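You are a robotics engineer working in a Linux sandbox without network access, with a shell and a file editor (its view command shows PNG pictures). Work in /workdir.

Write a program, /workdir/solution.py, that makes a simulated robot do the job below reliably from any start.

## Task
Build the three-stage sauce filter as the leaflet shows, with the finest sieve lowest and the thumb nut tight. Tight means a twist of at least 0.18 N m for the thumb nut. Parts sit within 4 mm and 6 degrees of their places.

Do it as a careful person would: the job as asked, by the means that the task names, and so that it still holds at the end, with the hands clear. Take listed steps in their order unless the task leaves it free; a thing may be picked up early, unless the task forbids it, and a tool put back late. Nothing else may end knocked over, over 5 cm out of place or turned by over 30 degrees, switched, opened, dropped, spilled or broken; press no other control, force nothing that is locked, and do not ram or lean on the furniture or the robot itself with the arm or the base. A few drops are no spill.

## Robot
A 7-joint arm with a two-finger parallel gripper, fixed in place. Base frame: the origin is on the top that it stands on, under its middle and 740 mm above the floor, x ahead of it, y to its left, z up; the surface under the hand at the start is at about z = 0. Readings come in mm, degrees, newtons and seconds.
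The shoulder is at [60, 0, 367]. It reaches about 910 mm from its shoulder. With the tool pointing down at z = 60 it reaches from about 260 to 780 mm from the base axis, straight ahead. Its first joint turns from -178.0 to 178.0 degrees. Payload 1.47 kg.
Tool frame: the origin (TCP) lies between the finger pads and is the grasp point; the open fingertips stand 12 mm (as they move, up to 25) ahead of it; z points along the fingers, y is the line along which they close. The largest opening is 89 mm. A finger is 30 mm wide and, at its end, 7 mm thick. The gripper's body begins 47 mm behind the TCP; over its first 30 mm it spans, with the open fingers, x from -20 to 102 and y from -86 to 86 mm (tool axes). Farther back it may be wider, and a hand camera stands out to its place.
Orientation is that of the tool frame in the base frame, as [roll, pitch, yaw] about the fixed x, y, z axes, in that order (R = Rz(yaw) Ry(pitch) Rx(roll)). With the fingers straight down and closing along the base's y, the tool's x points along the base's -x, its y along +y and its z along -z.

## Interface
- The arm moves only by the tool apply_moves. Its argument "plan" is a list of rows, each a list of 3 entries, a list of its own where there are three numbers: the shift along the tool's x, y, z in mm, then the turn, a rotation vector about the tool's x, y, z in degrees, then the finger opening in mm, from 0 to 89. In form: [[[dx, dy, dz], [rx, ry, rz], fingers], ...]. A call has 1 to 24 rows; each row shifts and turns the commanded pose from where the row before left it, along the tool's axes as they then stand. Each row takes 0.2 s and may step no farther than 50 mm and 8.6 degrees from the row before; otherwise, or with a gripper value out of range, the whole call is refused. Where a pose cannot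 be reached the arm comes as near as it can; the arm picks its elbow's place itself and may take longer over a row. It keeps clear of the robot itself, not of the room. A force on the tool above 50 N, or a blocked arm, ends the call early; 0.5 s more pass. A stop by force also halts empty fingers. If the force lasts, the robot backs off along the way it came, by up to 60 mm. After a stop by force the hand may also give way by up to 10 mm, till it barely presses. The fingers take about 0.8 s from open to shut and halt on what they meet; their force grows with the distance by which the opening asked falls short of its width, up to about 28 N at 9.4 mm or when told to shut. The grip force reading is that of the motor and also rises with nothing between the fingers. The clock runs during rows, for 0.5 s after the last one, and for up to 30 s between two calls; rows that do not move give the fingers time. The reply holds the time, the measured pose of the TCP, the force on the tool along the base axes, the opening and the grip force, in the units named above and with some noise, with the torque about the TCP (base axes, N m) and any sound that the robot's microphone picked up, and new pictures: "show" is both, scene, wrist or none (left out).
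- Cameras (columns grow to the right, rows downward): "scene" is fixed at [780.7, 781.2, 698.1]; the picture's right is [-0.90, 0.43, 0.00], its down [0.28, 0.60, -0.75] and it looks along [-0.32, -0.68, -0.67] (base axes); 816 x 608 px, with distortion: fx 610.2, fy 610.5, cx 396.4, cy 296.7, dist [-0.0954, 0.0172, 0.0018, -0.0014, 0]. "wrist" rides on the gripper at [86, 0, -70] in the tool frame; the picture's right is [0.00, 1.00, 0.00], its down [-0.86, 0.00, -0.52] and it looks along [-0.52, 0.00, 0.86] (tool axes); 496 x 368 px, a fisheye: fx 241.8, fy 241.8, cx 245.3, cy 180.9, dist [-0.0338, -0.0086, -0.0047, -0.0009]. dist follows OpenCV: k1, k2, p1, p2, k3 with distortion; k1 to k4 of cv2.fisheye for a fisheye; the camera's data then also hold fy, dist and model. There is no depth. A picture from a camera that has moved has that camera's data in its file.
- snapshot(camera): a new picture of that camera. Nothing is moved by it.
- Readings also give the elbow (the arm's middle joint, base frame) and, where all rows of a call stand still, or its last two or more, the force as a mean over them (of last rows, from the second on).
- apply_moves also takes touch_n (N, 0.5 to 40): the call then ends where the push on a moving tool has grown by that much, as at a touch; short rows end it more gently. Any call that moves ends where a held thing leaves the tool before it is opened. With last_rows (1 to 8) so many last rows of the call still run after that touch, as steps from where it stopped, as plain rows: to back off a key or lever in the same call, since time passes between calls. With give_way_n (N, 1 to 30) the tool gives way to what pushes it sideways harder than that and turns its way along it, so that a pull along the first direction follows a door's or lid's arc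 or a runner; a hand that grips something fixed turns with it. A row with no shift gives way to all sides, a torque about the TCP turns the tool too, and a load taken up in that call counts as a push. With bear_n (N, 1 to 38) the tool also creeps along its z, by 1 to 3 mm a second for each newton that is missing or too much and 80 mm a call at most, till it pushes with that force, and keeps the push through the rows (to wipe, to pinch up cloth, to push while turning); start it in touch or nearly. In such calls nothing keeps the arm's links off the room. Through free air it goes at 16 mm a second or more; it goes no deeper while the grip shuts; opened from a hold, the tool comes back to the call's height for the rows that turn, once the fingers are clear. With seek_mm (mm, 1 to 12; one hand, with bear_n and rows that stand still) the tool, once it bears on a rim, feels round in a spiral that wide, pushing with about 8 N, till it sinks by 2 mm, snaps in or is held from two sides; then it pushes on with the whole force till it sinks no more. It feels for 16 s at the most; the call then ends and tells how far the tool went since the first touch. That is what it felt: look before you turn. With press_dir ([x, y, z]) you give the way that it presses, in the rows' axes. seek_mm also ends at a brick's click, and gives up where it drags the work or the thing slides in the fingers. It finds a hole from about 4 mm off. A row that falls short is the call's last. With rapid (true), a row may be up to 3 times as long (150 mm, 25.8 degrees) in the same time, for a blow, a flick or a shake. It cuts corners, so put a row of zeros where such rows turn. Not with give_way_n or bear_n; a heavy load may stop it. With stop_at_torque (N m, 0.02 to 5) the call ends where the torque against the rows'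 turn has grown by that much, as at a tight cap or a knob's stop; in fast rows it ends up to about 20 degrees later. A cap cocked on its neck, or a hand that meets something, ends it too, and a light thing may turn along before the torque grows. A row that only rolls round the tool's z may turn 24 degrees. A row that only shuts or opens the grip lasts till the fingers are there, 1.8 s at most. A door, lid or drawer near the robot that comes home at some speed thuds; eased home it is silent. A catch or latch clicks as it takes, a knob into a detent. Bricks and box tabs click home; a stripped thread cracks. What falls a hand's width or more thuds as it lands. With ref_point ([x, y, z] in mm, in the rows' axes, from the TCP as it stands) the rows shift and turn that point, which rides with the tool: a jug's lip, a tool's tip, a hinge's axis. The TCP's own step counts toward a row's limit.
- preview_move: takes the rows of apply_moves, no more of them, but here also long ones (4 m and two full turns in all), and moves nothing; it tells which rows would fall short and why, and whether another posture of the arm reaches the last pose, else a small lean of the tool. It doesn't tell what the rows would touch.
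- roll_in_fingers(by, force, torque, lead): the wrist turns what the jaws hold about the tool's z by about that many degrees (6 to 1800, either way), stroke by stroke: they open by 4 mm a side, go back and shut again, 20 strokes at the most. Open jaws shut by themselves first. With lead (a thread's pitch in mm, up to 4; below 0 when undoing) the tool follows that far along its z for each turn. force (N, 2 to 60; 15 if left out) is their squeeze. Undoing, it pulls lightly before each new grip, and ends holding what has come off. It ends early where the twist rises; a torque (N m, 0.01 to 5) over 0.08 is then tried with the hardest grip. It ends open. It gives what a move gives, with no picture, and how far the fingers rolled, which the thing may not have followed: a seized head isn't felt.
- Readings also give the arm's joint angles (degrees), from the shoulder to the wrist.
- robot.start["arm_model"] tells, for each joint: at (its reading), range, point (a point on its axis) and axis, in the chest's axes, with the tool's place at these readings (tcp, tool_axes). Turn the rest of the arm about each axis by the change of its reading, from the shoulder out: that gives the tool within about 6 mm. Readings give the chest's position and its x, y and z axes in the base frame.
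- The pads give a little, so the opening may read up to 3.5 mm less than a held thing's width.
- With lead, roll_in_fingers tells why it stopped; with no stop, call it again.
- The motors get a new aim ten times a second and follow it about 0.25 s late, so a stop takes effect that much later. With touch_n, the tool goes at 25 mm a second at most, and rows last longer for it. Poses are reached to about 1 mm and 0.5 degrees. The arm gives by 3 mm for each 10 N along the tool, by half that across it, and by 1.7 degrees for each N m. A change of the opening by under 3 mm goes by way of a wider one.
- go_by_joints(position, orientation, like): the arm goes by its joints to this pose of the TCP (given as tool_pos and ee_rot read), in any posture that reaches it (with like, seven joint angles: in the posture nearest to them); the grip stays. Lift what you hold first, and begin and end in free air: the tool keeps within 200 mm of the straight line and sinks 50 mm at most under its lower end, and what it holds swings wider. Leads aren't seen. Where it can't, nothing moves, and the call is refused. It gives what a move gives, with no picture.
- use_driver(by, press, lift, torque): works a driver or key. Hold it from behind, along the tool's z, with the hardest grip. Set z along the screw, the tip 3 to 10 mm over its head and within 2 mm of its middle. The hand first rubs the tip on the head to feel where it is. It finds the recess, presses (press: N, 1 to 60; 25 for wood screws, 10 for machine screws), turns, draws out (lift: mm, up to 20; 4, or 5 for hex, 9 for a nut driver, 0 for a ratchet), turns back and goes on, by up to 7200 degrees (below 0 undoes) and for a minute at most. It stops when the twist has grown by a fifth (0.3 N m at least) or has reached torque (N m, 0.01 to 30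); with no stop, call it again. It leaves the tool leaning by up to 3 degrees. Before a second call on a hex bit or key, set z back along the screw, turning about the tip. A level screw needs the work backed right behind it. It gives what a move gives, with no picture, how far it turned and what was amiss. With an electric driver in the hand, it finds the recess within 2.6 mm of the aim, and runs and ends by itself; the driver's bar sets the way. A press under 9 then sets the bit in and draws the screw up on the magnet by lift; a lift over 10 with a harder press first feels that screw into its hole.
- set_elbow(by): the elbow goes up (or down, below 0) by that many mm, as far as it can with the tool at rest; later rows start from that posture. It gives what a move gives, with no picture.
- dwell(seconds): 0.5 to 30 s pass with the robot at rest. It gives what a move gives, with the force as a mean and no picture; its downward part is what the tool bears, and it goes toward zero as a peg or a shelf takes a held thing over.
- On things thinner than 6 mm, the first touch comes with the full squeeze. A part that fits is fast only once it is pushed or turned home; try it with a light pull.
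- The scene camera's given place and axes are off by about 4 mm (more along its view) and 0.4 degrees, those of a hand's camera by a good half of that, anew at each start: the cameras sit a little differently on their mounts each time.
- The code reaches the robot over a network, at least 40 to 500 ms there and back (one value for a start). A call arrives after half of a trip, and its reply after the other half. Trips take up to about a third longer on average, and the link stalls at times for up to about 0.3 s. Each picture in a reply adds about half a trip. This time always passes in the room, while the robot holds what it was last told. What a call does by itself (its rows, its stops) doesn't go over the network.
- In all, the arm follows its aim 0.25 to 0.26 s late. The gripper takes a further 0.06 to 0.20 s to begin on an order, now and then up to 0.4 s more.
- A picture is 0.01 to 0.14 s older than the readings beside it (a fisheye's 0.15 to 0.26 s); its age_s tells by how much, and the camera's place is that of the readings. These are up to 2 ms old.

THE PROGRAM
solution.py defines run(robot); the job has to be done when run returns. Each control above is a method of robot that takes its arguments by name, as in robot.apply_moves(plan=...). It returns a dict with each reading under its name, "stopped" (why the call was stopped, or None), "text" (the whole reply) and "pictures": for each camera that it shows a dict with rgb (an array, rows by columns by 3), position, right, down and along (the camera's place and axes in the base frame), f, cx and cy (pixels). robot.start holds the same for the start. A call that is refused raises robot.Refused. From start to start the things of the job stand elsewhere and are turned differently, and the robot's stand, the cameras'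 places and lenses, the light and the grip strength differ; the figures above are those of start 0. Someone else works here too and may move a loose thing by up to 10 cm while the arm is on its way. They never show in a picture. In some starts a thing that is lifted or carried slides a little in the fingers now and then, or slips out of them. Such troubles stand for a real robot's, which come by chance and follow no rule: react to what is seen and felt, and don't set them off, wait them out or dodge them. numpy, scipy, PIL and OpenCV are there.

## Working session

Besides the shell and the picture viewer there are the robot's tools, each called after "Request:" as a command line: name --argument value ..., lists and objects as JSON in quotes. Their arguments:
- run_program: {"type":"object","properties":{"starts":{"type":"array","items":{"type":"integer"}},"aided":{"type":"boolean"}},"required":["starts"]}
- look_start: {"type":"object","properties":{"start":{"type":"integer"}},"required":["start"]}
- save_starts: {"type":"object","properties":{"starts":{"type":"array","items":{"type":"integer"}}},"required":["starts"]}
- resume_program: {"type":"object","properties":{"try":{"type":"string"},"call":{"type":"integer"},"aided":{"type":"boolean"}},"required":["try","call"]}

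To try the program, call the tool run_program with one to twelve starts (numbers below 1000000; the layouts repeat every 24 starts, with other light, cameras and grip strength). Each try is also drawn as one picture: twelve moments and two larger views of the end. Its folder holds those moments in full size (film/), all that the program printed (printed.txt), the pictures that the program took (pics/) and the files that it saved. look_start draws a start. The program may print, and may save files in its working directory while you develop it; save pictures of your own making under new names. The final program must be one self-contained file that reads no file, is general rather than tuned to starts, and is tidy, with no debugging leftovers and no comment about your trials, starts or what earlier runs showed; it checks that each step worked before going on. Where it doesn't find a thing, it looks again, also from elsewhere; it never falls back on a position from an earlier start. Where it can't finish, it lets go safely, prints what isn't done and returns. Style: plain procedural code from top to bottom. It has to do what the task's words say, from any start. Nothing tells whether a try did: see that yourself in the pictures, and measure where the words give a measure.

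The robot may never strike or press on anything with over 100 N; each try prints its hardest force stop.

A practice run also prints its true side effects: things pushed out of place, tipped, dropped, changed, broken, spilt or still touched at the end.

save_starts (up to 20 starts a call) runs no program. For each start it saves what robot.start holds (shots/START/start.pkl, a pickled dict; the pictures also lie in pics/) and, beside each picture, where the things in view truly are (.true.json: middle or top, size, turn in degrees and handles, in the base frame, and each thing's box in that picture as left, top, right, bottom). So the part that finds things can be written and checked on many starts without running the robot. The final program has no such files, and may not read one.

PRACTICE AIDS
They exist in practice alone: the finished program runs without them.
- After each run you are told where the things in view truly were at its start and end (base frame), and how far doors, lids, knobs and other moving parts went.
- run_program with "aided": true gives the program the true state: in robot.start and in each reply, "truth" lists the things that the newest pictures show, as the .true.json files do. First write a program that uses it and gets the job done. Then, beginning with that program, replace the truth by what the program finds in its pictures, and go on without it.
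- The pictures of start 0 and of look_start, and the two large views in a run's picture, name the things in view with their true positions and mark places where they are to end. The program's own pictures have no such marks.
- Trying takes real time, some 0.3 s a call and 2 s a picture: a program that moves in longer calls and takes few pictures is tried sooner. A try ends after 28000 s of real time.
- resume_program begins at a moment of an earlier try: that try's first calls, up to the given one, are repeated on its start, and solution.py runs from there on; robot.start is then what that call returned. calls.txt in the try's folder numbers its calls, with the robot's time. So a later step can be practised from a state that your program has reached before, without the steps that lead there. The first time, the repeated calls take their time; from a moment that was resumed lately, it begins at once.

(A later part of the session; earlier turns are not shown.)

View /workdir/my/sc0.png

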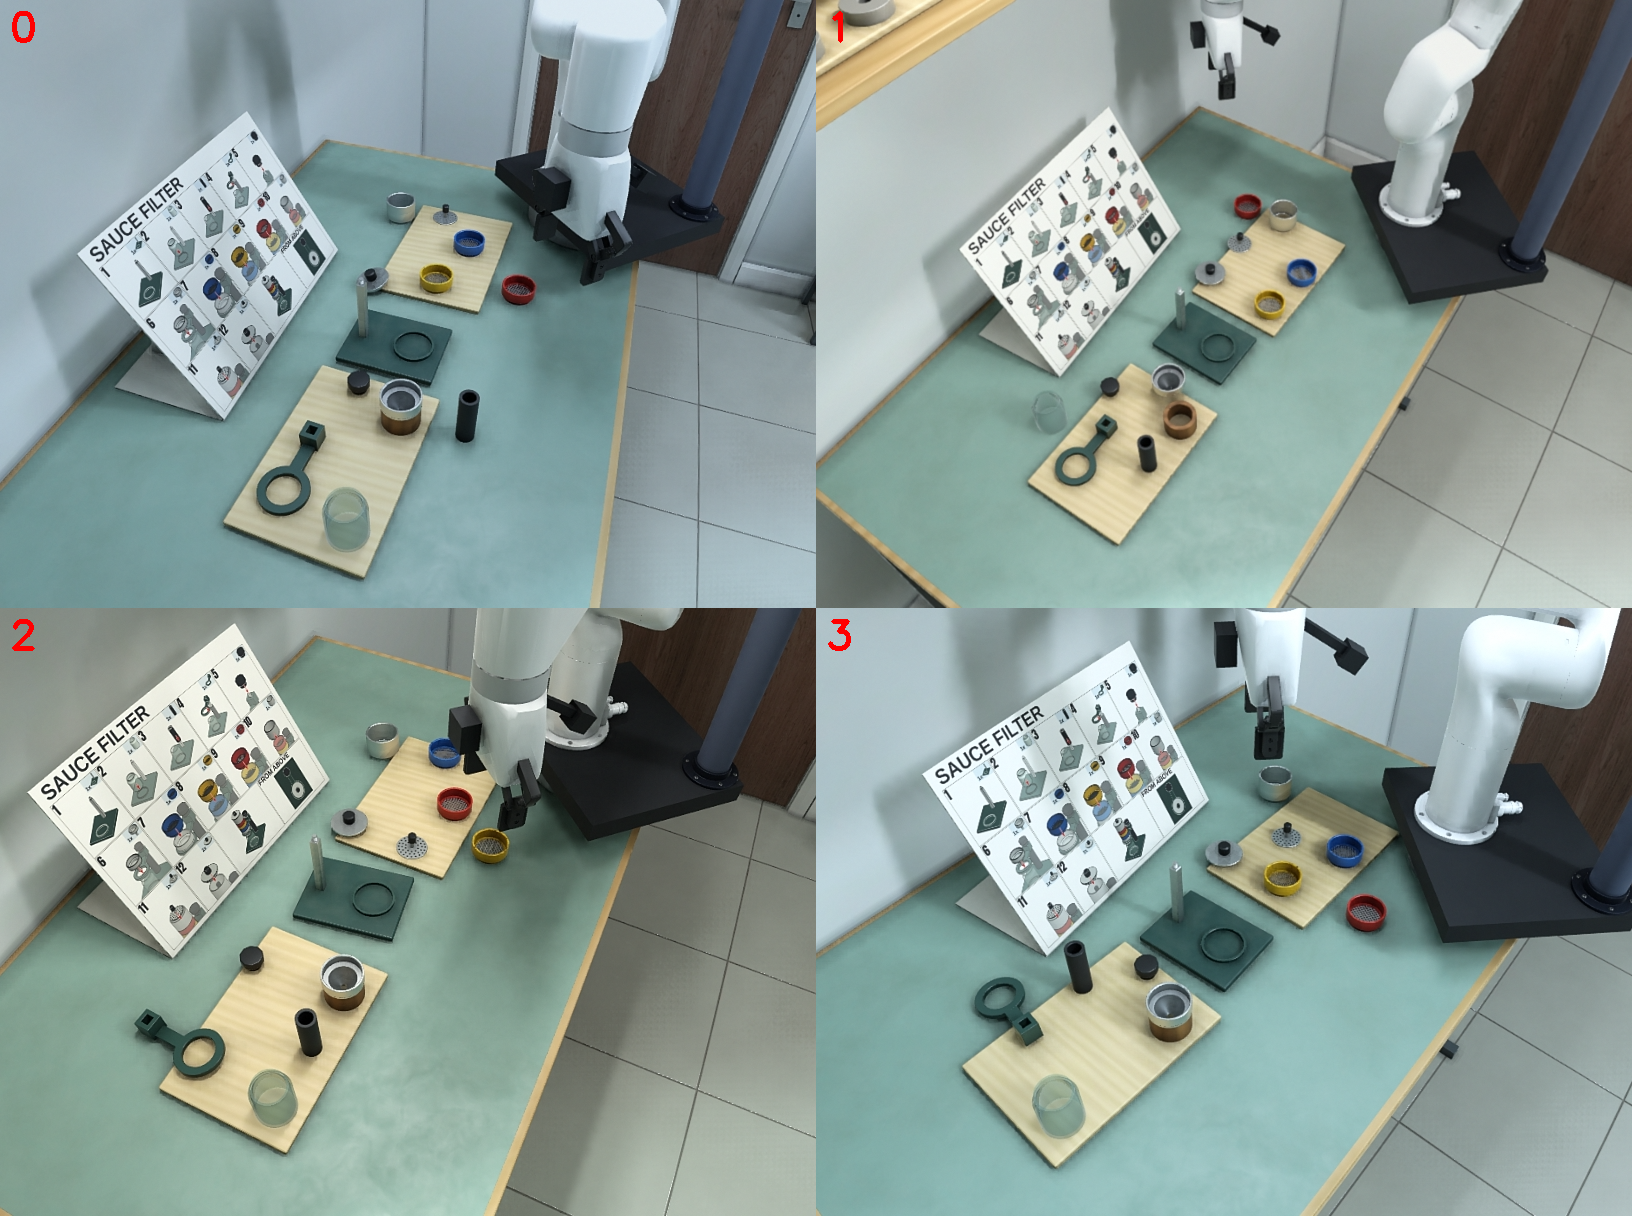

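View /workdir/my/sc1.png

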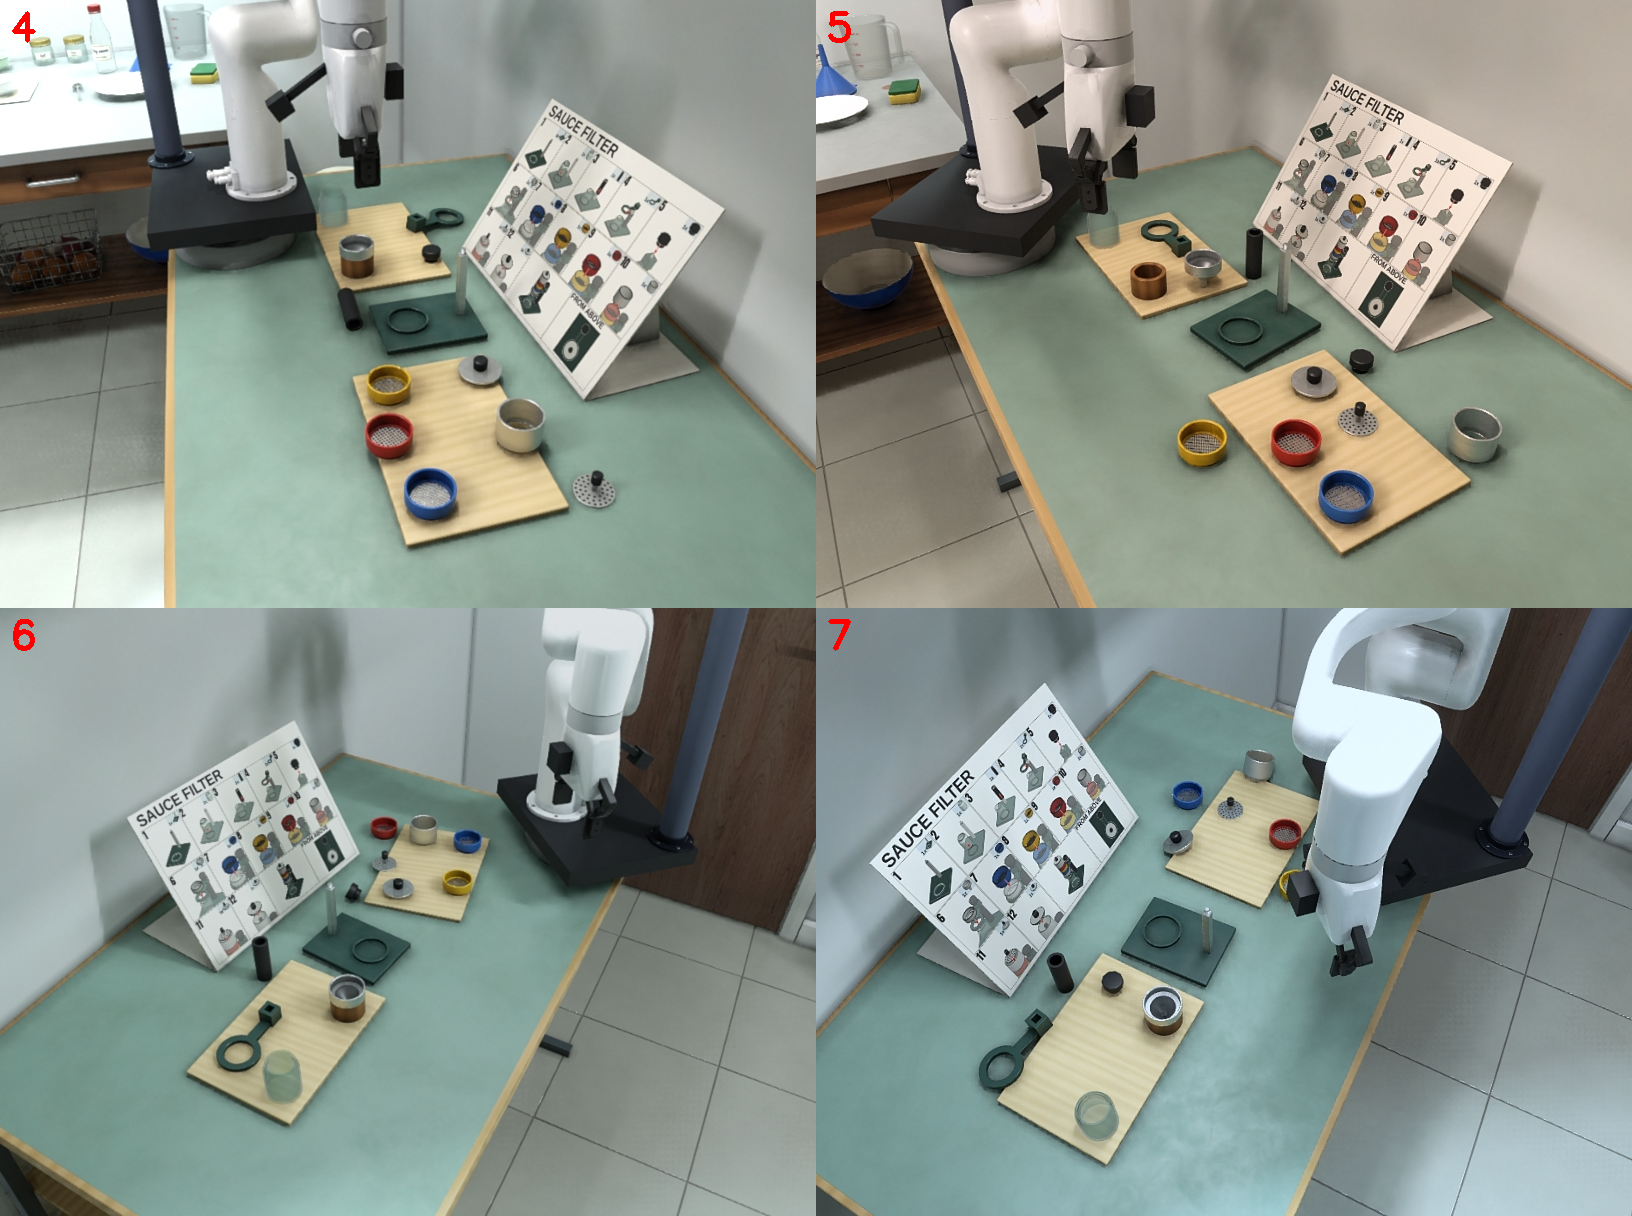

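View /workdir/my/sc2.png

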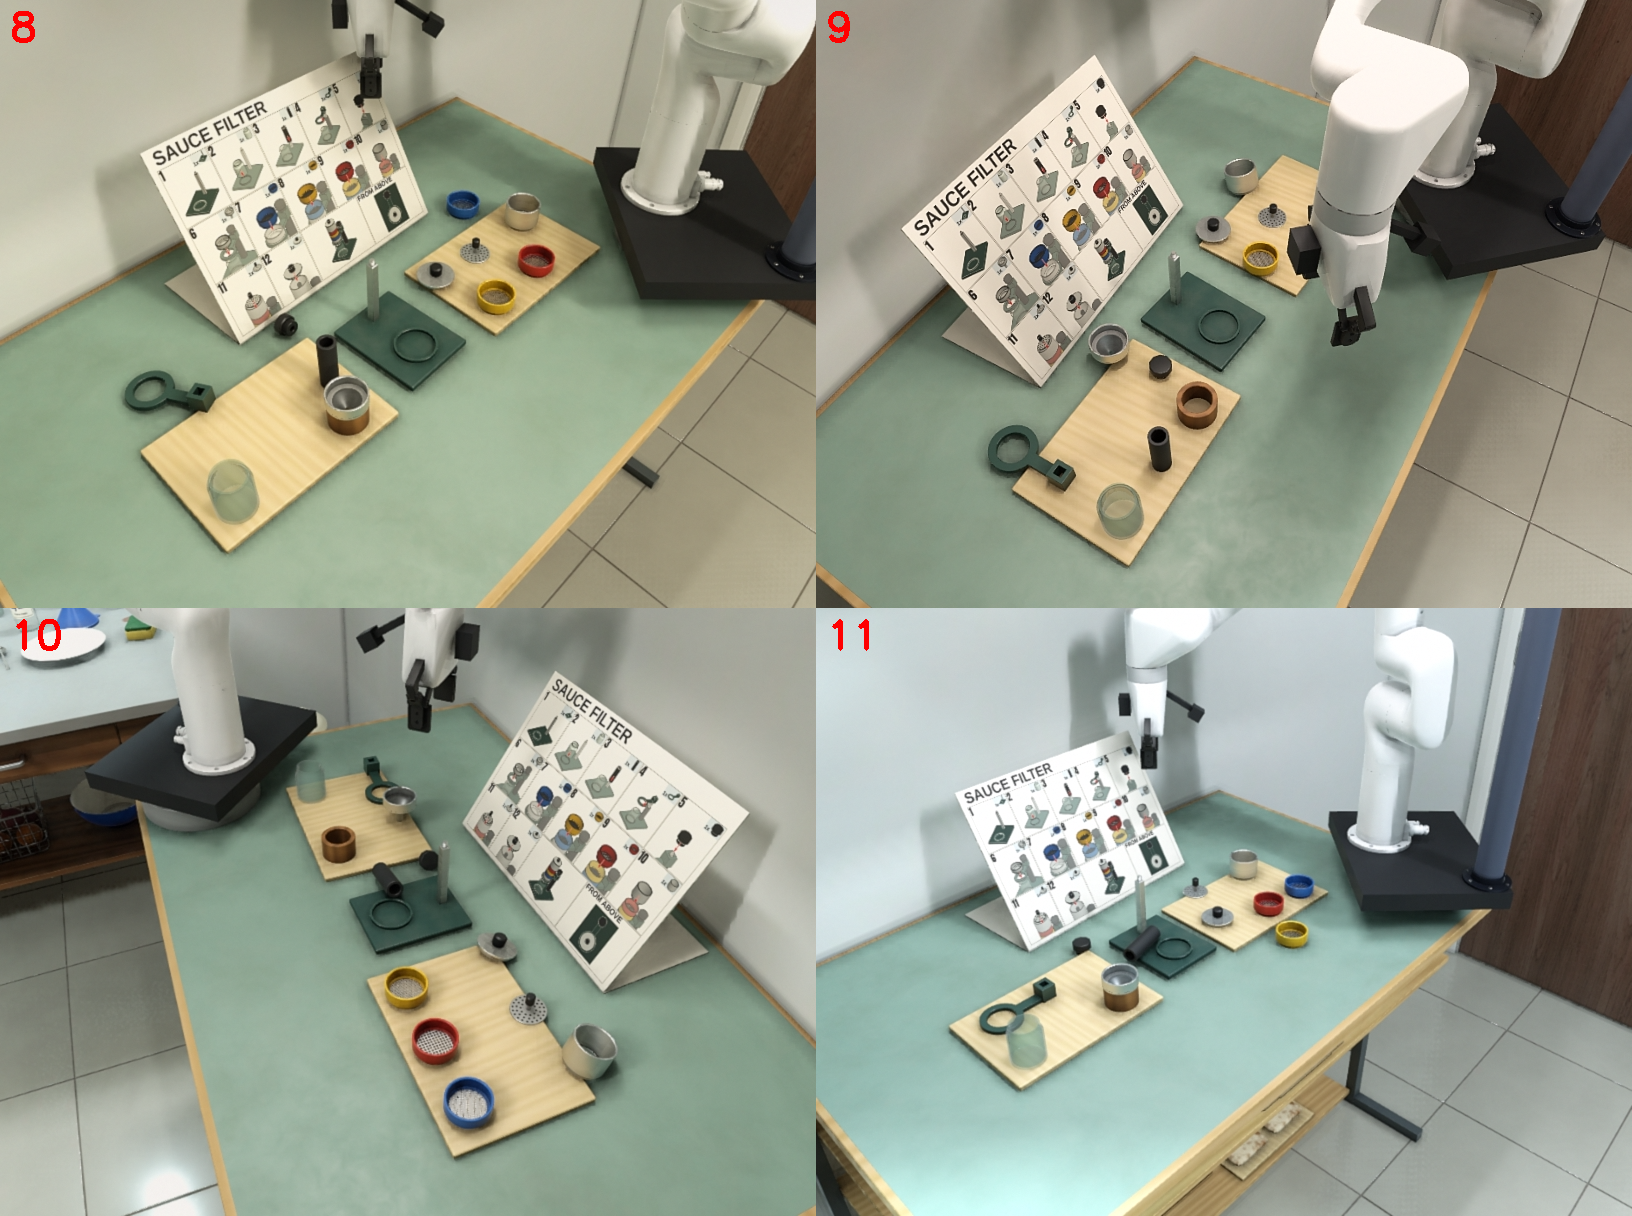

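```bash
cd /workdir; cat > solution.py <<'EOF'
import numpy as np, pickle
from scipy.spatial.transform import Rotation as Rot
def R_of(r): return Rot.from_euler('xyz', r['ee_rot'], degrees=True).as_matrix()
def move(robot, st, p, R, g, show='none', **kw):
    p0=np.array(st['tool_pos']); R0=R_of(st)
    rv=Rot.from_matrix(R0.T@R).as_rotvec(degrees=True)
    n=int(max(1,np.ceil(np.linalg.norm(p-p0)/40),np.ceil(np.linalg.norm(rv)/8)))
    rows=[]
    for i in range(n):
        Ri=R0@Rot.from_rotvec(rv*i/n,degrees=True).as_matrix()
        rows.append([list(Ri.T@((p-p0)/n)),list(rv/n),g])
    for k in range(0,n,24):
        st=robot.apply_moves(plan=rows[k:k+24],**kw)
    return st
def cam_pose(campos, look, up):
    a=np.array(look,float); a/=np.linalg.norm(a)
    r=np.cross(a,up); r/=np.linalg.norm(r); d=np.cross(a,r)
    C=np.array([r,d,a]).T
    Ct=np.array([[0,1,0],[-0.856,0,-0.517],[-0.517,0,0.856]]).T
    R=Rot.from_matrix(C@Ct.T).as_matrix()
    return np.array(campos)-R@np.array([86,0,-70.]),R
def run(robot):
    st=robot.start
    # start 15: leaflet at 657,-30,133 yaw -137
    c=np.array([657,-30,133.]); yaw=np.radians(-137)
    u=np.array([np.cos(yaw),np.sin(yaw),0]); n=np.array([np.sin(yaw),-np.cos(yaw),0])
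    print(u,n)
    t=np.radians(35)
    N=n*np.cos(t)+np.array([0,0,np.sin(t)]); V=-n*np.sin(t)+np.array([0,0,np.cos(t)])
    out=[]
    for v,d in ((70,200),(-10,200),(-75,215)):
      for a in (-140,-50,50,140):
        tgt=c+u*a+V*v
        look=-(n*np.cos(t+.25)+np.array([0,0,np.sin(t+.25)]))
        p,R=cam_pose(tgt-look*(d-25),look,[0,0,1.])
        print(p)
        st=move(robot,st,p,R,89)
        print(st['text'])
        s=robot.snapshot(camera='wrist')
        out.append(s['pictures']['wrist'])
    print(s.keys(), s['text'])
    pickle.dump(out,open('pics.pkl','wb'))
EOF
```

```text
(no output)
```

Request:
run_program --starts '[15]'

```text
start 15: the program ran to its end; ended at 23 s after 24 calls; force stops 0; side effects: none; picture: runs/004_start15/film.png
truly, at the start (base frame, mm): sieve stand middle [501.0, 171.0, 65.0], turned -135.0 degrees; catch jar middle [679.0, 439.0, 42.0], turned -135.0 degrees; long sleeve middle [698.0, 206.0, 41.0], turned -175.0 degrees; ring arm middle [712.0, 333.0, 23.0], turned 135.0 degrees; steel funnel middle [551.0, 311.0, 38.0], turned -135.0 degrees; fine blue sieve middle [206.0, -34.0, 23.0], turned -135.0 degrees; medium yellow sieve middle [338.0, 98.0, 23.0], turned -135.0 degrees; coarse red sieve middle [267.0, 42.0, 23.0], turned -148.0 degrees; feed cup middle [337.0, -145.0, 27.0], turned -113.0 degrees; splash plate middle [369.0, -37.0, 26.0], turned -170.0 degrees; feed cup lid middle [466.0, 3.0, 21.0], turned -36.0 degrees; thumb nut middle [757.0, 256.0, 12.0], turned 147.0 degrees; filter leaflet middle [657.0, -30.0, 133.0], turned -137.0 degrees; sieve board middle [311.0, -7.0, 5.0], turned -135.0 degrees
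truly, at the end (base frame, mm): sieve stand middle [591.0, 242.0, 65.0], turned -77.0 degrees; catch jar middle [712.0, 558.0, 42.0], turned -121.0 degrees; long sleeve middle [698.0, 206.0, 41.0], turned -175.0 degrees; ring arm middle [770.0, 463.0, 23.0], turned 149.0 degrees; steel funnel middle [620.0, 406.0, 38.0], turned -120.0 degrees; medium yellow sieve middle [338.0, 98.0, 23.0], turned -135.0 degrees; coarse red sieve middle [267.0, 42.0, 23.0], turned -148.0 degrees; feed cup middle [337.0, -145.0, 27.0], turned -113.0 degrees; splash plate middle [369.0, -37.0, 26.0], turned -170.0 degrees; feed cup lid middle [466.0, 3.0, 21.0], turned -36.0 degrees; thumb nut middle [757.0, 256.0, 12.0], turned 147.0 degrees; filter leaflet middle [657.0, -30.0, 133.0], turned -137.0 degrees; sieve board middle [311.0, -7.0, 5.0], turned -135.0 degrees
about the tool's z of: [130.0, -340.0]
chest position: [-0.0, 0.1, 367.0]
chest axes: [[1.0, 0.0, 0.0], [0.0, 1.0, 0.0], [0.0, 0.0, 1.0]]
[499.94974591 -66.8633076  153.97337013]
time_s: 15.7
tool_pos: [498.8, -68.6, 152.7]
ee_rot: [179.7, -72.1, -46.9]
contact_force: [-0.6, -0.4, -1.3]
moment: [-0.03, -0.04, 0.08]
opening: 89.0
gripper_force: 0.1
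joint angles: [-83.6, -85.2, 121.4, 155.1, 21.8, -13.7, 90.9]
elbow: [73.5, 295.8, 364.5]
joints allow a turn about the tool's z of: [150.0, -360.0]
chest position: [-0.0, 0.1, 367.0]
chest axes: [[1.0, 0.0, 0.0], [0.0, 1.0, 0.0], [0.0, 0.0, 1.0]]
[672.63449127 158.51314675 112.10458914]
time_s: 18.2
tool_pos: [674.2, 156.0, 119.5]
ee_rot: [-177.5, -69.8, -48.8]
contact_force: [-0.3, -5.8, 9.4]
moment: [1.04, 0.33, 0.41]
opening: 89.0
gripper_force: 0.0
joint angles: [-93.8, -95.2, 109.4, 100.1, 18.2, 28.4, 91.6]
elbow: [128.9, 286.0, 324.3]
joints allow a turn about the tool's z of: [100.0, -310.0]
chest position: [-0.1, 0.1, 367.0]
chest axes: [[1.0, 0.0, 0.0002], [0.0, 1.0, 0.0001], [-0.0002, -0.0001, 1.0]]
[606.81265813  97.13329435 112.10458914]
time_s: 19.9
tool_pos: [604.7, 102.7, 107.2]
ee_rot: [177.5, -73.8, -45.3]
contact_force: [-0.3, 0.7, -1.0]
moment: [-0.03, -0.02, -0.03]
opening: 89.0
gripper_force: 0.0
joint angles: [-82.4, -97.4, 113.9, 117.7, 19.2, 22.5, 95.2]
elbow: [69.5, 295.2, 305.3]
joints allow a turn about the tool's z of: [100.0, -330.0]
chest position: [-0.0, 0.1, 367.0]
chest axes: [[1.0, 0.0, 0.0], [0.0, 1.0, 0.0], [0.0, 0.0, 1.0]]
[533.67728796  28.93345834 112.10458914]
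time_s: 21.4
tool_pos: [535.9, 30.4, 111.2]
ee_rot: [179.6, -71.6, -46.7]
contact_force: [0.0, 0.5, -0.2]
moment: [-0.01, -0.01, -0.02]
opening: 89.0
gripper_force: 0.0
joint angles: [-76.4, -91.1, 120.6, 138.7, 23.3, 7.1, 93.6]
elbow: [36.4, 294.0, 334.5]
joints allow a turn about the tool's z of: [110.0, -340.0]
chest position: [-0.0, 0.1, 367.0]
chest axes: [[1.0, 0.0, 0.0], [0.0, 1.0, 0.0], [0.0, 0.0, 1.0]]
[467.85545482 -32.44639406 112.10458914]
time_s: 22.9
tool_pos: [466.5, -34.0, 114.3]
ee_rot: [179.7, -71.5, -46.7]
contact_force: [0.2, -0.9, -0.1]
moment: [0.01, -0.02, 0.03]
opening: 89.0
gripper_force: 0.0
joint angles: [-73.0, -87.4, 128.7, 154.9, 27.1, -5.4, 96.0]
elbow: [14.8, 294.4, 348.1]
joints allow a turn about the tool's z of: [120.0, -360.0]
chest position: [-0.0, 0.1, 367.0]
chest axes: [[1.0, 0.0, 0.0], [0.0, 1.0, 0.0], [0.0, 0.0, 1.0]]
dict_keys(['stopped', 'text', 'taken', 'pictures']) taken
```

```bash
cd /workdir; ls runs/004_start15 runs/004_start15/*/ | head -80 | tr '\n' ' '; head -5 runs/004_start15/calls.txt | cut -c1-400; python3 -c "
import pickle,cv2,numpy as np
P=pickle.load(open('runs/004_start15/pics.pkl','rb'))
ims=[p['rgb'][:,:,::-1] for p in P]
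cv2.imwrite('my/a.png',np.vstack([np.hstack(ims[4*k:4*k+4]) for k in range(3)]))
"
```

```text
runs/004_start15: calls.txt film film.png pics pics.pkl printed.txt solution.py  runs/004_start15/film/: 00_0s.png 01_0s.png 02_6s.png 03_6s.png 04_6s.png 05_11s.png 06_11s.png 07_18s.png 08_18s.png 09_18s.png 10_23s.png 11_23s.png  runs/004_start15/pics/: 000_scene.json 000_scene.png 000_wrist.json 000_wrist.png 002_wrist.json 002_wrist.png 005_wrist.json 005_wrist.png 007_wrist.json 007_wrist.png 009_wrist.json 009_wrist.png 012_wrist.json 012_wrist.png 014_wrist.json 014_wrist.png 016_wrist.json 016_wrist.png 018_wrist.json 018_wrist.png 021_wrist.json 021_wrist.png 023_wrist.json 023_wrist.png 025_wrist.json 025_wrist.png 027_wrist.json 027_wrist.png 1 4.3 s apply_moves
2 4.4 s snapshot
3 5.9 s apply_moves
4 6.0 s snapshot
5 7.3 s apply_moves
```

View /workdir/my/a.png

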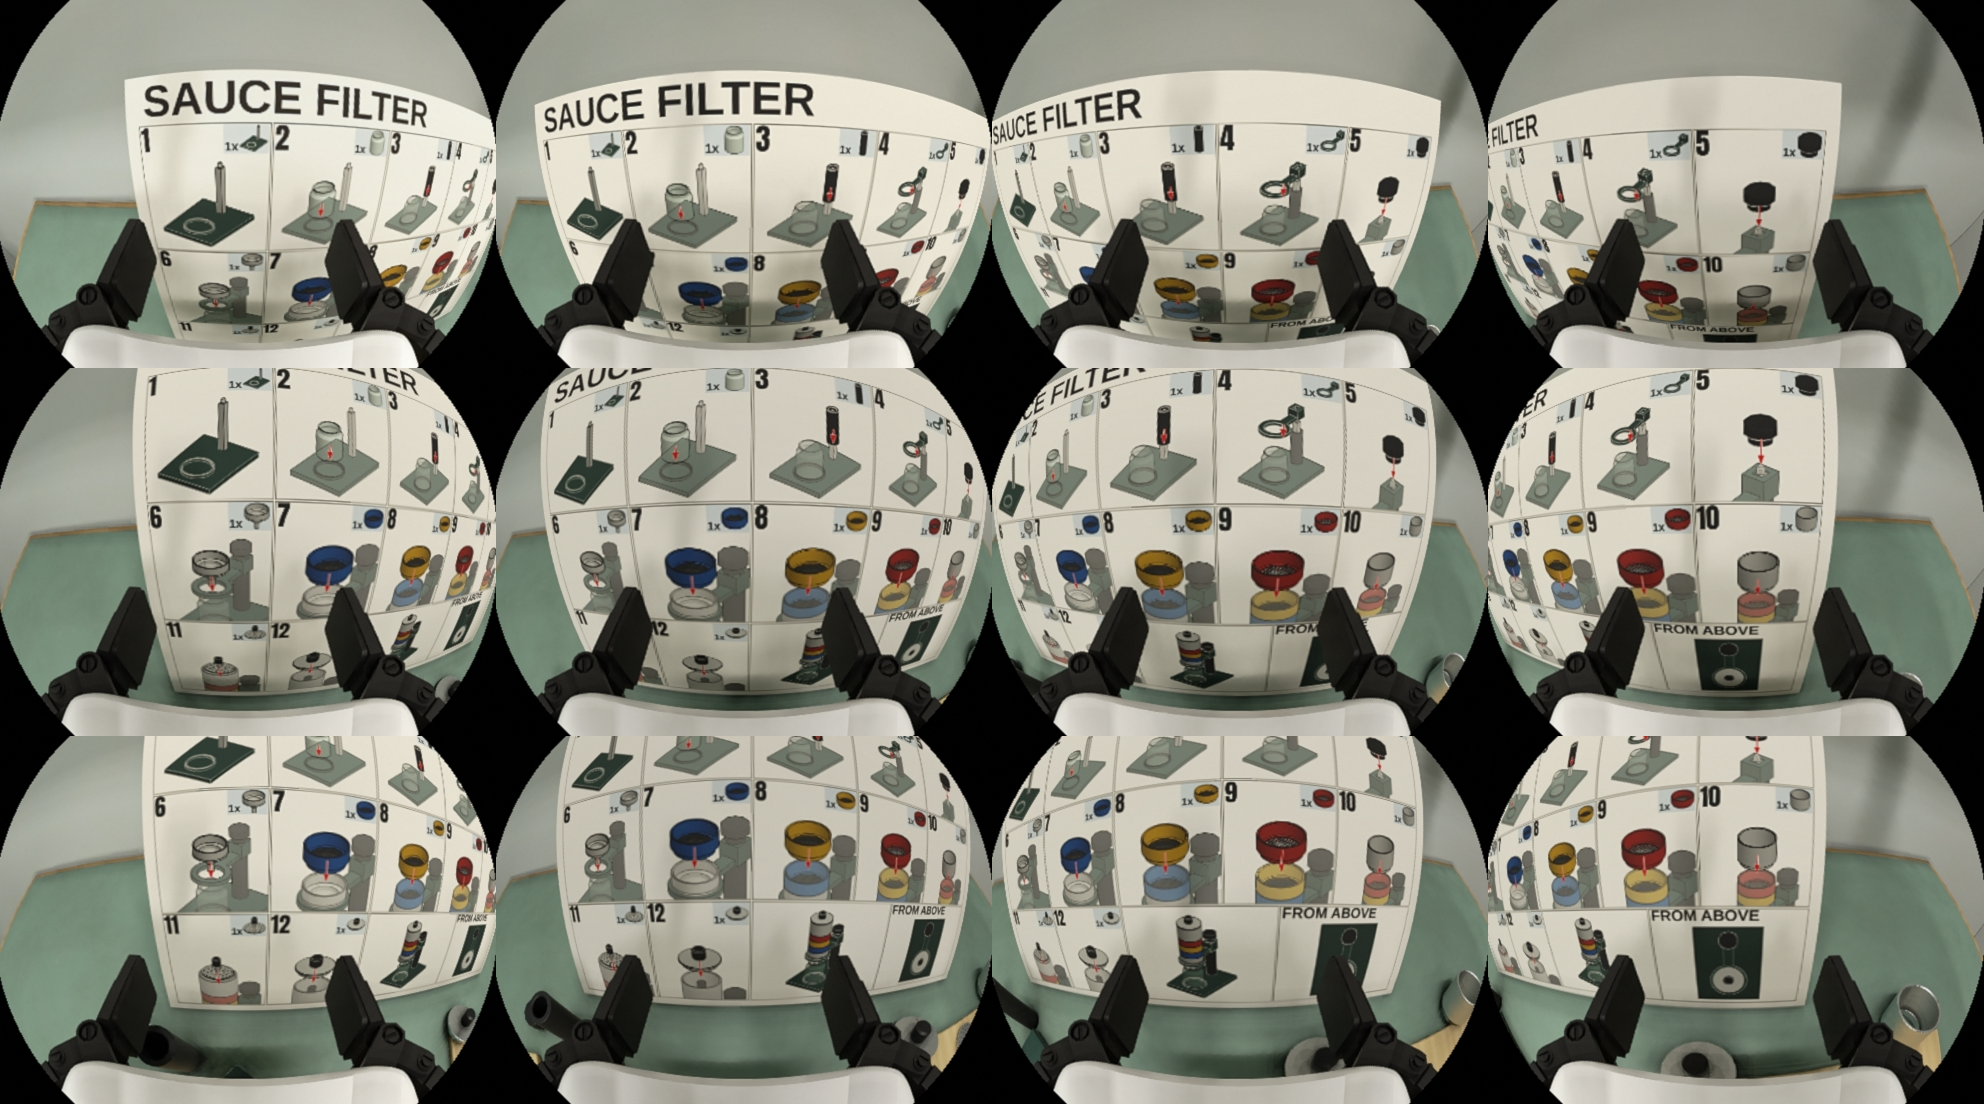

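```bash
cd /workdir; pip list 2>/dev/null | head -40; which gcc g++ cc
cat > solution.py <<'EOF'
import numpy as np, pickle
from scipy.spatial.transform import Rotation as Rot
def R_of(r): return Rot.from_euler('xyz', r['ee_rot'], degrees=True).as_matrix()
def move(robot, st, p, R, g, show='none', **kw):
    p0=np.array(st['tool_pos']); R0=R_of(st)
    rv=Rot.from_matrix(R0.T@R).as_rotvec(degrees=True)
    n=int(max(1,np.ceil(np.linalg.norm(p-p0)/40),np.ceil(np.linalg.norm(rv)/8)))
    rows=[]
    for i in range(n):
        Ri=R0@Rot.from_rotvec(rv*i/n,degrees=True).as_matrix()
        rows.append([list(Ri.T@((p-p0)/n)),list(rv/n),g])
    rows+=[[[0,0,0],[0,0,0],g]]*2
    for k in range(0,len(rows),24):
        st=robot.apply_moves(plan=rows[k:k+24],**kw)
    return st
def cam_pose(campos, az, el):
    az,el=np.radians([az,el])
    a=np.array([np.cos(az)*np.cos(el),np.sin(az)*np.cos(el),-np.sin(el)])
    r=np.array([np.sin(az),-np.cos(az),0]); d=np.cross(a,r)
    C=np.array([r,d,a]).T
    Ct=np.array([[0,1,0],[-0.856,0,-0.517],[-0.517,0,0.856]]).T
    R=Rot.from_matrix(C@Ct.T).as_matrix()
    return a,R
def run(robot):
    st=robot.start
    print(st['truth'])
    import json
    T={t['name']:t for t in json.load(open('/workdir/shots/19/pics/000_scene.true.json'))['things']} if False else {t['name']:t for t in (st['truth']['things'] if isinstance(st['truth'],dict) else st['truth'])}
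    out=[]
    for name in ['sieve stand','long sleeve','thumb nut','steel funnel','ring arm','catch jar','feed cup lid','medium yellow sieve','splash plate','feed cup']:
        if name not in T: continue
        c=np.array(T[name]['centre'],float)
        if name=='sieve stand':
            y=np.radians(T[name]['yaw']); c=c+np.array([-np.sin(y),np.cos(y),0])*45; c[2]=115
        az0=np.degrees(np.arctan2(c[1],c[0]))
        for daz,el,dist in ((0,59,150),(0,88,150),(0,35,165)):
            if np.hypot(*c[:2])<420: az=az0+(90 if c[1]<0 else -90)*0
            else: az=az0
            a,R=cam_pose(None,az+daz,el)
            if name!='sieve stand' and el==35 and np.hypot(*c[:2])<420: continue
            p=c-a*dist-R@np.array([86,0,-70.])
            p[2]=max(p[2],c[2]+T[name]['size'][2]/2+15 if name!='sieve stand' else 150)
            hi=np.array(st['tool_pos']); hi[2]=200
            st=move(robot,st,hi,R_of(st),89)
            hi=p.copy(); hi[2]=200
            st=move(robot,st,hi,R,89)
            st=move(robot,st,p,R,89)
            print(name,el,np.round(np.array(st['tool_pos'])-p,1),st['contact_force'],st['joint angles'] if 'joint angles' in st else st.keys())
            s=robot.snapshot(camera='wrist')
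            out.append((name,s['pictures']['wrist'],st,s.get('truth')))
    pickle.dump(out,open('pics.pkl','wb'))
EOF
```

```text
which: no gcc in (/usr/local/sbin:/usr/local/bin:/usr/sbin:/usr/bin:/sbin:/bin)
which: no g++ in (/usr/local/sbin:/usr/local/bin:/usr/sbin:/usr/bin:/sbin:/bin)
which: no cc in (/usr/local/sbin:/usr/local/bin:/usr/sbin:/usr/bin:/sbin:/bin)
```

Request:
run_program --starts '[19]' --aided true

```text
start 19: the program ran to its end; ended at 150 s after 104 calls; force stops 3, the hardest at 50 N; side effects: none; picture: runs/005_start19/film.png
truly, at the start (base frame, mm): sieve stand middle [463.0, 92.0, 65.0], turned -136.0 degrees; catch jar middle [643.0, 403.0, 42.0], turned -135.0 degrees; long sleeve middle [635.0, 197.0, 51.0], turned -134.0 degrees; ring arm middle [677.0, 298.0, 23.0], turned 135.0 degrees; steel funnel middle [732.0, 221.0, 26.0], turned -23.0 degrees; fine blue sieve middle [173.0, -81.0, 23.0], turned -140.0 degrees; medium yellow sieve middle [278.0, 57.0, 23.0], turned -80.0 degrees; coarse red sieve middle [285.0, -67.0, 23.0], turned 177.0 degrees; feed cup middle [234.0, -154.0, 32.0], turned -140.0 degrees; splash plate middle [282.0, -225.0, 16.0], turned 97.0 degrees; feed cup lid middle [376.0, -34.0, 24.0], turned -140.0 degrees; thumb nut middle [561.0, 134.0, 15.0], turned 56.0 degrees; funnel board middle [615.0, 297.0, 23.0], turned -135.0 degrees
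truly, at the end (base frame, mm): sieve stand middle [463.0, 91.0, 65.0], turned -137.0 degrees; catch jar middle [643.0, 403.0, 42.0], turned -135.0 degrees; long sleeve middle [636.0, 197.0, 51.0], turned -133.0 degrees; ring arm middle [677.0, 298.0, 23.0], turned 135.0 degrees; steel funnel middle [732.0, 221.0, 26.0], turned -23.0 degrees; fine blue sieve middle [175.0, -86.0, 23.0], turned -142.0 degrees; medium yellow sieve middle [282.0, 53.0, 21.0], turned -79.0 degrees; feed cup middle [234.0, -160.0, 32.0], turned -143.0 degrees; splash plate middle [283.0, -226.0, 16.0], turned 98.0 degrees; feed cup lid middle [379.0, -41.0, 24.0], turned -141.0 degrees; thumb nut middle [561.0, 135.0, 15.0], turned 58.0 degrees; sieve board middle [284.0, -74.0, 5.0], turned -142.0 degrees; filter leaflet middle [628.0, -95.0, 133.0], turned -131.0 degrees; funnel board middle [615.0, 297.0, 23.0], turned -135.0 degrees
3] [-0.7, -0.2, 0.1] [119.7, -56.2, -95.0, 156.6, 61.8, -60.5, -74.7]
sieve stand 35 [13.4  1.7 50.7] [0.1, -0.2, 0.2] [134.1, -56.9, -128.4, 171.2, 3.5, -94.6, -43.9]
long sleeve 59 [-4.   1.6  0.1] [0.2, -0.2, 0.3] [155.8, -71.5, -131.7, 134.2, 6.0, -73.2, -50.5]
long sleeve 88 [ 1.  -1.5 -1.8] [0.5, 0.2, 0.2] [162.8, -52.5, -126.1, 118.0, 67.1, -38.9, -82.4]
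long sleeve 35 [ 0.5 -0.7 -0.5] [0.2, -0.4, -0.1] [147.3, -98.6, -133.3, 124.8, -33.2, -86.1, -62.3]
thumb nut 59 [-2.4  5.3 54.8] [-2.1, 1.5, 0.6] [138.6, -87.0, -127.2, 147.1, -2.2, -86.6, -67.7]
thumb nut 88 [ 2.9 -2.9 14.5] [-0.2, -0.7, -0.5] [141.4, -72.3, -112.2, 135.7, 49.6, -62.9, -81.8]
thumb nut 35 [-2.1  2.5 53.2] [-0.6, 0.2, 0.6] [133.4, -104.5, -140.6, 137.9, -44.3, -91.6, -71.2]
steel funnel 59 [ 0.3  0.4 18.1] [-5.4, -3.4, 29.0] [151.0, -95.6, -111.2, 109.7, 10.9, -61.4, -83.9]
steel funnel 88 [1.2 0.2 1.6] [0.1, -0.7, -0.3] [167.7, -82.0, -110.6, 78.1, 72.5, -51.3, -119.9]
steel funnel 35 [-4.2  4.1 49.3] [-0.3, 0.2, 0.6] [149.7, -104.8, -121.1, 108.7, -30.3, -71.1, -66.3]
ring arm 59 [-0.4  3.2  2.3] [1.6, 0.8, 14.3] [159.2, -96.4, -116.7, 111.2, 6.4, -63.4, -77.9]
ring arm 88 [ 1.  -2.3  0.9] [0.1, 0.5, -0.3] [171.6, -79.4, -112.4, 88.0, 69.2, -51.2, -111.5]
ring arm 35 [ 1.6  1.6 52. ] [0.2, 0.3, 0.4] [158.5, -103.2, -125.4, 109.5, -30.6, -75.3, -62.4]
catch jar 59 [-0.3 -3.  -2.6] [-1.2, 0.9, 0.4] [170.2, -90.7, -116.6, 109.9, 9.5, -62.4, -75.1]
catch jar 88 [ -3.4  -4.7 108.4] [-0.4, 0.7, -1.0] [175.3, -80.4, -93.0, 90.5, 64.2, -64.6, -117.6]
catch jar 35 [0.6 4.9 9.2] [-0.1, -0.6, 0.2] [167.0, -110.2, -119.0, 103.7, -33.1, -69.7, -68.2]
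feed cup lid 59 [153.5 223.4 141.7] [0.2, -0.3, 0.0] [134.1, -115.4, -111.2, 153.6, -17.1, -94.7, -100.5]
feed cup lid 88 [131.7 213.3 123.3] [0.4, 0.2, -0.5] [131.3, -115.1, -111.5, 155.8, -14.9, -94.6, -101.0]
medium yellow sieve 59 [225.2 122.7 133.7] [-0.5, -0.1, 0.5] [126.4, -115.5, -115.9, 160.2, -16.7, -94.5, -102.0]
medium yellow sieve 88 [203.7 112.9 127. ] [-0.1, 0.1, -0.1] [124.8, -115.1, -113.7, 162.8, -12.9, -95.1, -103.3]
splash plate 59 [201.5 340.8 147.2] [0.3, -0.2, 0.1] [121.8, -114.7, -115.2, 164.5, -13.6, -94.6, -103.6]
splash plate 88 [182.6 332.1 132. ] [0.0, 0.0, 0.3] [116.8, -115.4, -115.8, 167.0, -11.8, -94.3, -104.5]
feed cup 59 [241.6 245.2 127.8] [-0.4, -0.3, -0.2] [114.5, -115.7, -116.0, 168.8, -11.5, -94.8, -104.9]
feed cup 88 [220.4 244.1 117.4] [-0.5, 0.2, 0.6] [111.3, -115.4, -118.2, 170.6, -12.2, -94.4, -105.0]
```

```bash
cd /workdir; head -c 700 runs/005_start19/printed.txt; echo; python3 -c "
import pickle,cv2,numpy as np
P=pickle.load(open('runs/005_start19/pics.pkl','rb'))
print(P[3][2].keys()); print({k:v for k,v in P[3][2].items() if k not in ('text','truth')})
print(P[3][1].keys())
import importlib
for m in ('torch','sklearn','numba','skimage','matplotlib'):
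    try: importlib.import_module(m); print(m,'ok')
    except Exception as e: print(m,'no')
"; python3 --version
```

```text
[{'name': 'sieve stand', 'centre': [463.0, 92.0, 65.0], 'size': [120.0, 155.0, 129.0], 'yaw': -136.0, 'tilt': 0, 'foot_top_z': [0.0, 129.0]}, {'name': 'catch jar', 'centre': [643.0, 403.0, 42.0], 'size': [54.0, 54.0, 64.0], 'yaw': -135.0, 'tilt': 0, 'foot_top_z': [10.0, 74.0]}, {'name': 'long sleeve', 'centre': [635.0, 197.0, 51.0], 'size': [27.0, 26.0, 82.0], 'yaw': -134.0, 'tilt': 0, 'foot_top_z': [10.0, 92.0]}, {'name': 'ring arm', 'centre': [677.0, 298.0, 23.0], 'size': [68.0, 130.0, 26.0], 'yaw': 135.0, 'tilt': 0, 'foot_top_z': [10.0, 36.0]}, {'name': 'steel funnel', 'centre': [732.0, 221.0, 26.0], 'size': [58.0, 58.0, 52.0], 'yaw': -23.0, 'tilt': 0, 'foot_top_z': [0.0, 52.0]}, {'name':
dict_keys(['stopped', 'text', 'time_s', 'tool_pos', 'ee_rot', 'contact_force', 'mean force', 'moment', 'opening', 'gripper_force', 'joint angles', 'elbow', "joints allow a turn about the tool's z of", 'chest position', 'chest axes', 'truth', 'pictures'])
{'stopped': None, 'time_s': 25.5, 'tool_pos': [577.9, 182.1, 107.1], 'ee_rot': [-179.9, -62.1, 17.0], 'contact_force': [0.2, -0.2, 0.3], 'mean force': [0.09, -0.05, -0.67], 'moment': [0.02, 0.0, 0.02], 'opening': 88.8, 'gripper_force': 0.0, 'joint angles': [155.8, -71.5, -131.7, 134.2, 6.0, -73.2, -50.5], 'elbow': [341.2, -82.1, 423.8], "joints allow a turn about the tool's z of": [280.0, -150.0], 'chest position': [0.1, 0.2, 367.1], 'chest axes': [[1.0, 0.0, 0.0], [0.0, 1.0, 0.0], [0.0, 0.0, 1.0]], 'pictures': {}}
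dict_keys(['position', 'right', 'down', 'along', 'f', 'cx', 'cy', 'fy', 'dist', 'model', 'age_s', 'rgb'])
torch no
sklearn no
numba no
skimage no
matplotlib no
Python 3.13.15
```

```bash
cd /workdir; cat > kin_test.py <<'EOF'
import pickle,numpy as np
from scipy.spatial.transform import Rotation as Rot
np.set_printoptions(precision=3,suppress=True,linewidth=150)
for s in (0,4,11):
    m=pickle.load(open(f'shots/{s}/start.pkl','rb'))['arm_model']
    # bring to zero configuration
    P=np.array(m['point']);A=np.array(m['axis']);q=np.array(m['at']);t=np.array(m['tcp']);Rt=np.array(m['tool_axes']).T
    for i in range(6,-1,-1):
        R=Rot.from_rotvec(-A[i]/np.linalg.norm(A[i])*q[i],degrees=True).as_matrix()
        P[i+1:]=(P[i+1:]-P[i])@R.T+P[i];A[i+1:]=A[i+1:]@R.T;t=R@(t-P[i])+P[i];Rt=R@Rt
    print(np.hstack([P,A]),t,Rt.ravel(),m['range'],sep='\n')
EOF
python3 kin_test.py
```

```text
[[ 60.      0.      0.      0.      0.      1.   ]
 [ 60.      0.      0.      0.      1.      0.   ]
 [ 60.005   0.033 293.033   0.     -0.      1.   ]
 [112.527   0.044 293.056   0.      1.      0.   ]
 [ 35.059  -0.008 635.55    0.     -0.      1.   ]
 [ 35.059  -0.008 635.55    0.      1.      0.   ]
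 [-40.896  -0.043 732.553   0.     -0.      1.   ]]
[-40.88   -0.078 882.353]
[-1. -0.  0.  0. -1. -0.  0. -0.  1.]
[[-175.0, 175.0], [-116.0, 118.0], [-175.0, 175.0], [-3.0, 181.0], [-175.0, 175.0], [-95.0, 178.0], [-175.0, 175.0]]
[[ 60.      0.      0.      0.      0.      1.   ]
 [ 60.      0.      0.     -0.      1.      0.   ]
 [ 60.06    0.015 293.059   0.     -0.      1.   ]
 [112.544  -0.009 293.001  -0.      1.     -0.   ]
 [ 35.058   0.002 635.399   0.      0.      1.   ]
 [ 35.058   0.002 635.399   0.      1.     -0.   ]
 [-41.048   0.058 732.396  -0.      0.      1.   ]]
[-41.038   0.003 882.196]
[-1.  0. -0. -0. -1.  0. -0.  0.  1.]
[[-175.0, 175.0], [-116.0, 118.0], [-175.0, 175.0], [-3.0, 181.0], [-175.0, 175.0], [-95.0, 178.0], [-175.0, 175.0]]
[[ 60.      0.      0.      0.      0.      1.   ]
 [ 60.      0.      0.      0.      1.      0.   ]
 [ 59.997   0.01  293.038  -0.     -0.      1.   ]
 [112.499  -0.047 293.002  -0.      1.      0.   ]
 [ 34.981   0.005 635.481   0.     -0.      1.   ]
 [ 34.981   0.005 635.481   0.      1.      0.   ]
 [-41.011  -0.05  732.486   0.     -0.      1.   ]]
[-41.022  -0.025 882.286]
[-1. -0.  0.  0. -1. -0.  0. -0.  1.]
[[-175.0, 175.0], [-116.0, 118.0], [-175.0, 175.0], [-3.0, 181.0], [-175.0, 175.0], [-95.0, 178.0], [-175.0, 175.0]]
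```

```bash
cd /workdir; mkdir -p src; cat > src/a_geom.py <<'EOF'
import numpy as np
import cv2
from scipy.spatial.transform import Rotation

UP = np.array([0.0, 0.0, 1.0])


# ---------------------------------------------------------------- geometry

def unit(v):
    v = np.asarray(v, float)
    return v / (np.linalg.norm(v, axis=-1, keepdims=True) + 1e-12)


def turn(axis, degrees):
    """Rotation matrix for a turn about an axis."""
    return cv2.Rodrigues(unit(axis) * np.radians(degrees))[0]


def rotvec(R):
    """Rotation vector of a matrix, in degrees."""
    return Rotation.from_matrix(R).as_rotvec(degrees=True)


def angle(a, b):
    return float(np.degrees(np.arccos(np.clip(unit(a) @ unit(b), -1, 1))))


def swing(a, b):
    """The shortest rotation that takes direction a to direction b."""
    axis = np.cross(a, b)
    if np.linalg.norm(axis) < 1e-9:
        axis = np.cross(a, [0.31, 0.83, 0.46])
    return turn(axis, angle(a, b))


def heading(degrees):
    return np.array([np.cos(np.radians(degrees)), np.sin(np.radians(degrees)), 0.0])


def bearing(v):
    return float(np.degrees(np.arctan2(v[1], v[0])))


def frame(R=np.eye(3), p=(0, 0, 0)):
    T = np.eye(4)
    T[:3, :3] = R
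    T[:3, 3] = p
    return T


def inverse(T):
    return frame(T[:3, :3].T, -T[:3, :3].T @ T[:3, 3])


def carry(T, points):
    return np.asarray(points, float) @ T[:3, :3].T + T[:3, 3]


def shifted(T, v):
    return frame(T[:3, :3], T[:3, 3] + v)
EOF
cat > dev.py <<'EOF'
import pickle,json,numpy as np,cv2,sys
sys.path.insert(0,'/workdir/src')
from a_geom import *
np.set_printoptions(precision=2,suppress=True,linewidth=170)
def start(s): return pickle.load(open(f'/workdir/shots/{s}/start.pkl','rb'))
def truth(s):
    d={}
    for c in ('wrist','scene'):
        for t in json.load(open(f'/workdir/shots/{s}/pics/000_{c}.true.json'))['things']: d[t['name']]=t
    return d
def proj(p,X):
    X=np.asarray(X,float); C=np.array([p['right'],p['down'],p['along']]); Y=(X-p['position'])@C.T
    z=np.maximum(Y[...,2],1e-3); x=Y[...,0]/z; y=Y[...,1]/z; k=p['dist']
    if p['model']=='fisheye':
        r=np.hypot(Y[...,0],Y[...,1])+1e-9; t=np.arctan2(r,Y[...,2]); td=t*(1+k[0]*t**2+k[1]*t**4+k[2]*t**6+k[3]*t**8)
        x=Y[...,0]/r*td; y=Y[...,1]/r*td
    else:
        r2=x*x+y*y; g=1+k[0]*r2+k[1]*r2**2+k[4]*r2**3
        x,y=x*g+2*k[2]*x*y+k[3]*(r2+2*x*x),y*g+k[2]*(r2+2*y*y)+2*k[3]*x*y
    return np.stack([x*p['f']+p['cx'],y*p['fy']+p['cy']],-1)
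def ortho(p,z,x0,x1,y0,y1,s=1.):
    xs=np.arange(x0,x1,1/s); ys=np.arange(y1,y0,-1/s)
    X,Y=np.meshgrid(xs,ys); uv=proj(p,np.stack([X,Y,np.full_like(X,z)],-1)).astype(np.float32)
    return cv2.remap(p['rgb'],uv[...,0],uv[...,1],cv2.INTER_LINEAR)
def save(name,rgb): cv2.imwrite('/workdir/my/'+name,np.ascontiguousarray(rgb[:,:,::-1]))
def grid(ims,n):
    h=max(i.shape[0] for i in ims); w=max(i.shape[1] for i in ims)
    ims=[np.pad(i,((0,h-i.shape[0]),(0,w-i.shape[1]),(0,0))) for i in ims]
    while len(ims)%n: ims.append(np.zeros_like(ims[0]))
    return np.vstack([np.hstack(ims[k:k+n]) for k in range(0,len(ims),n)])
EOF
python3 -c "
from dev import *
ims=[]
for s in (1,3,4,5,10,18):
    im=ortho(start(s)['pictures']['scene'],100,-250,300,-250,250,1)
    im=(255*(im/255.)**.6).astype(np.uint8)
    for x in range(-200,300,100): cv2.line(im,(x+250,0),(x+250,500),(255,0,0),1)
    for y in range(-200,300,100): cv2.line(im,(0,250-y),(550,250-y),(255,0,0),1)
    cv2.circle(im,(310,250),63,(0,255,0),1)
    ims.append(im)
save('a.png',grid(ims,3))
"
```

```text
(no output)
```

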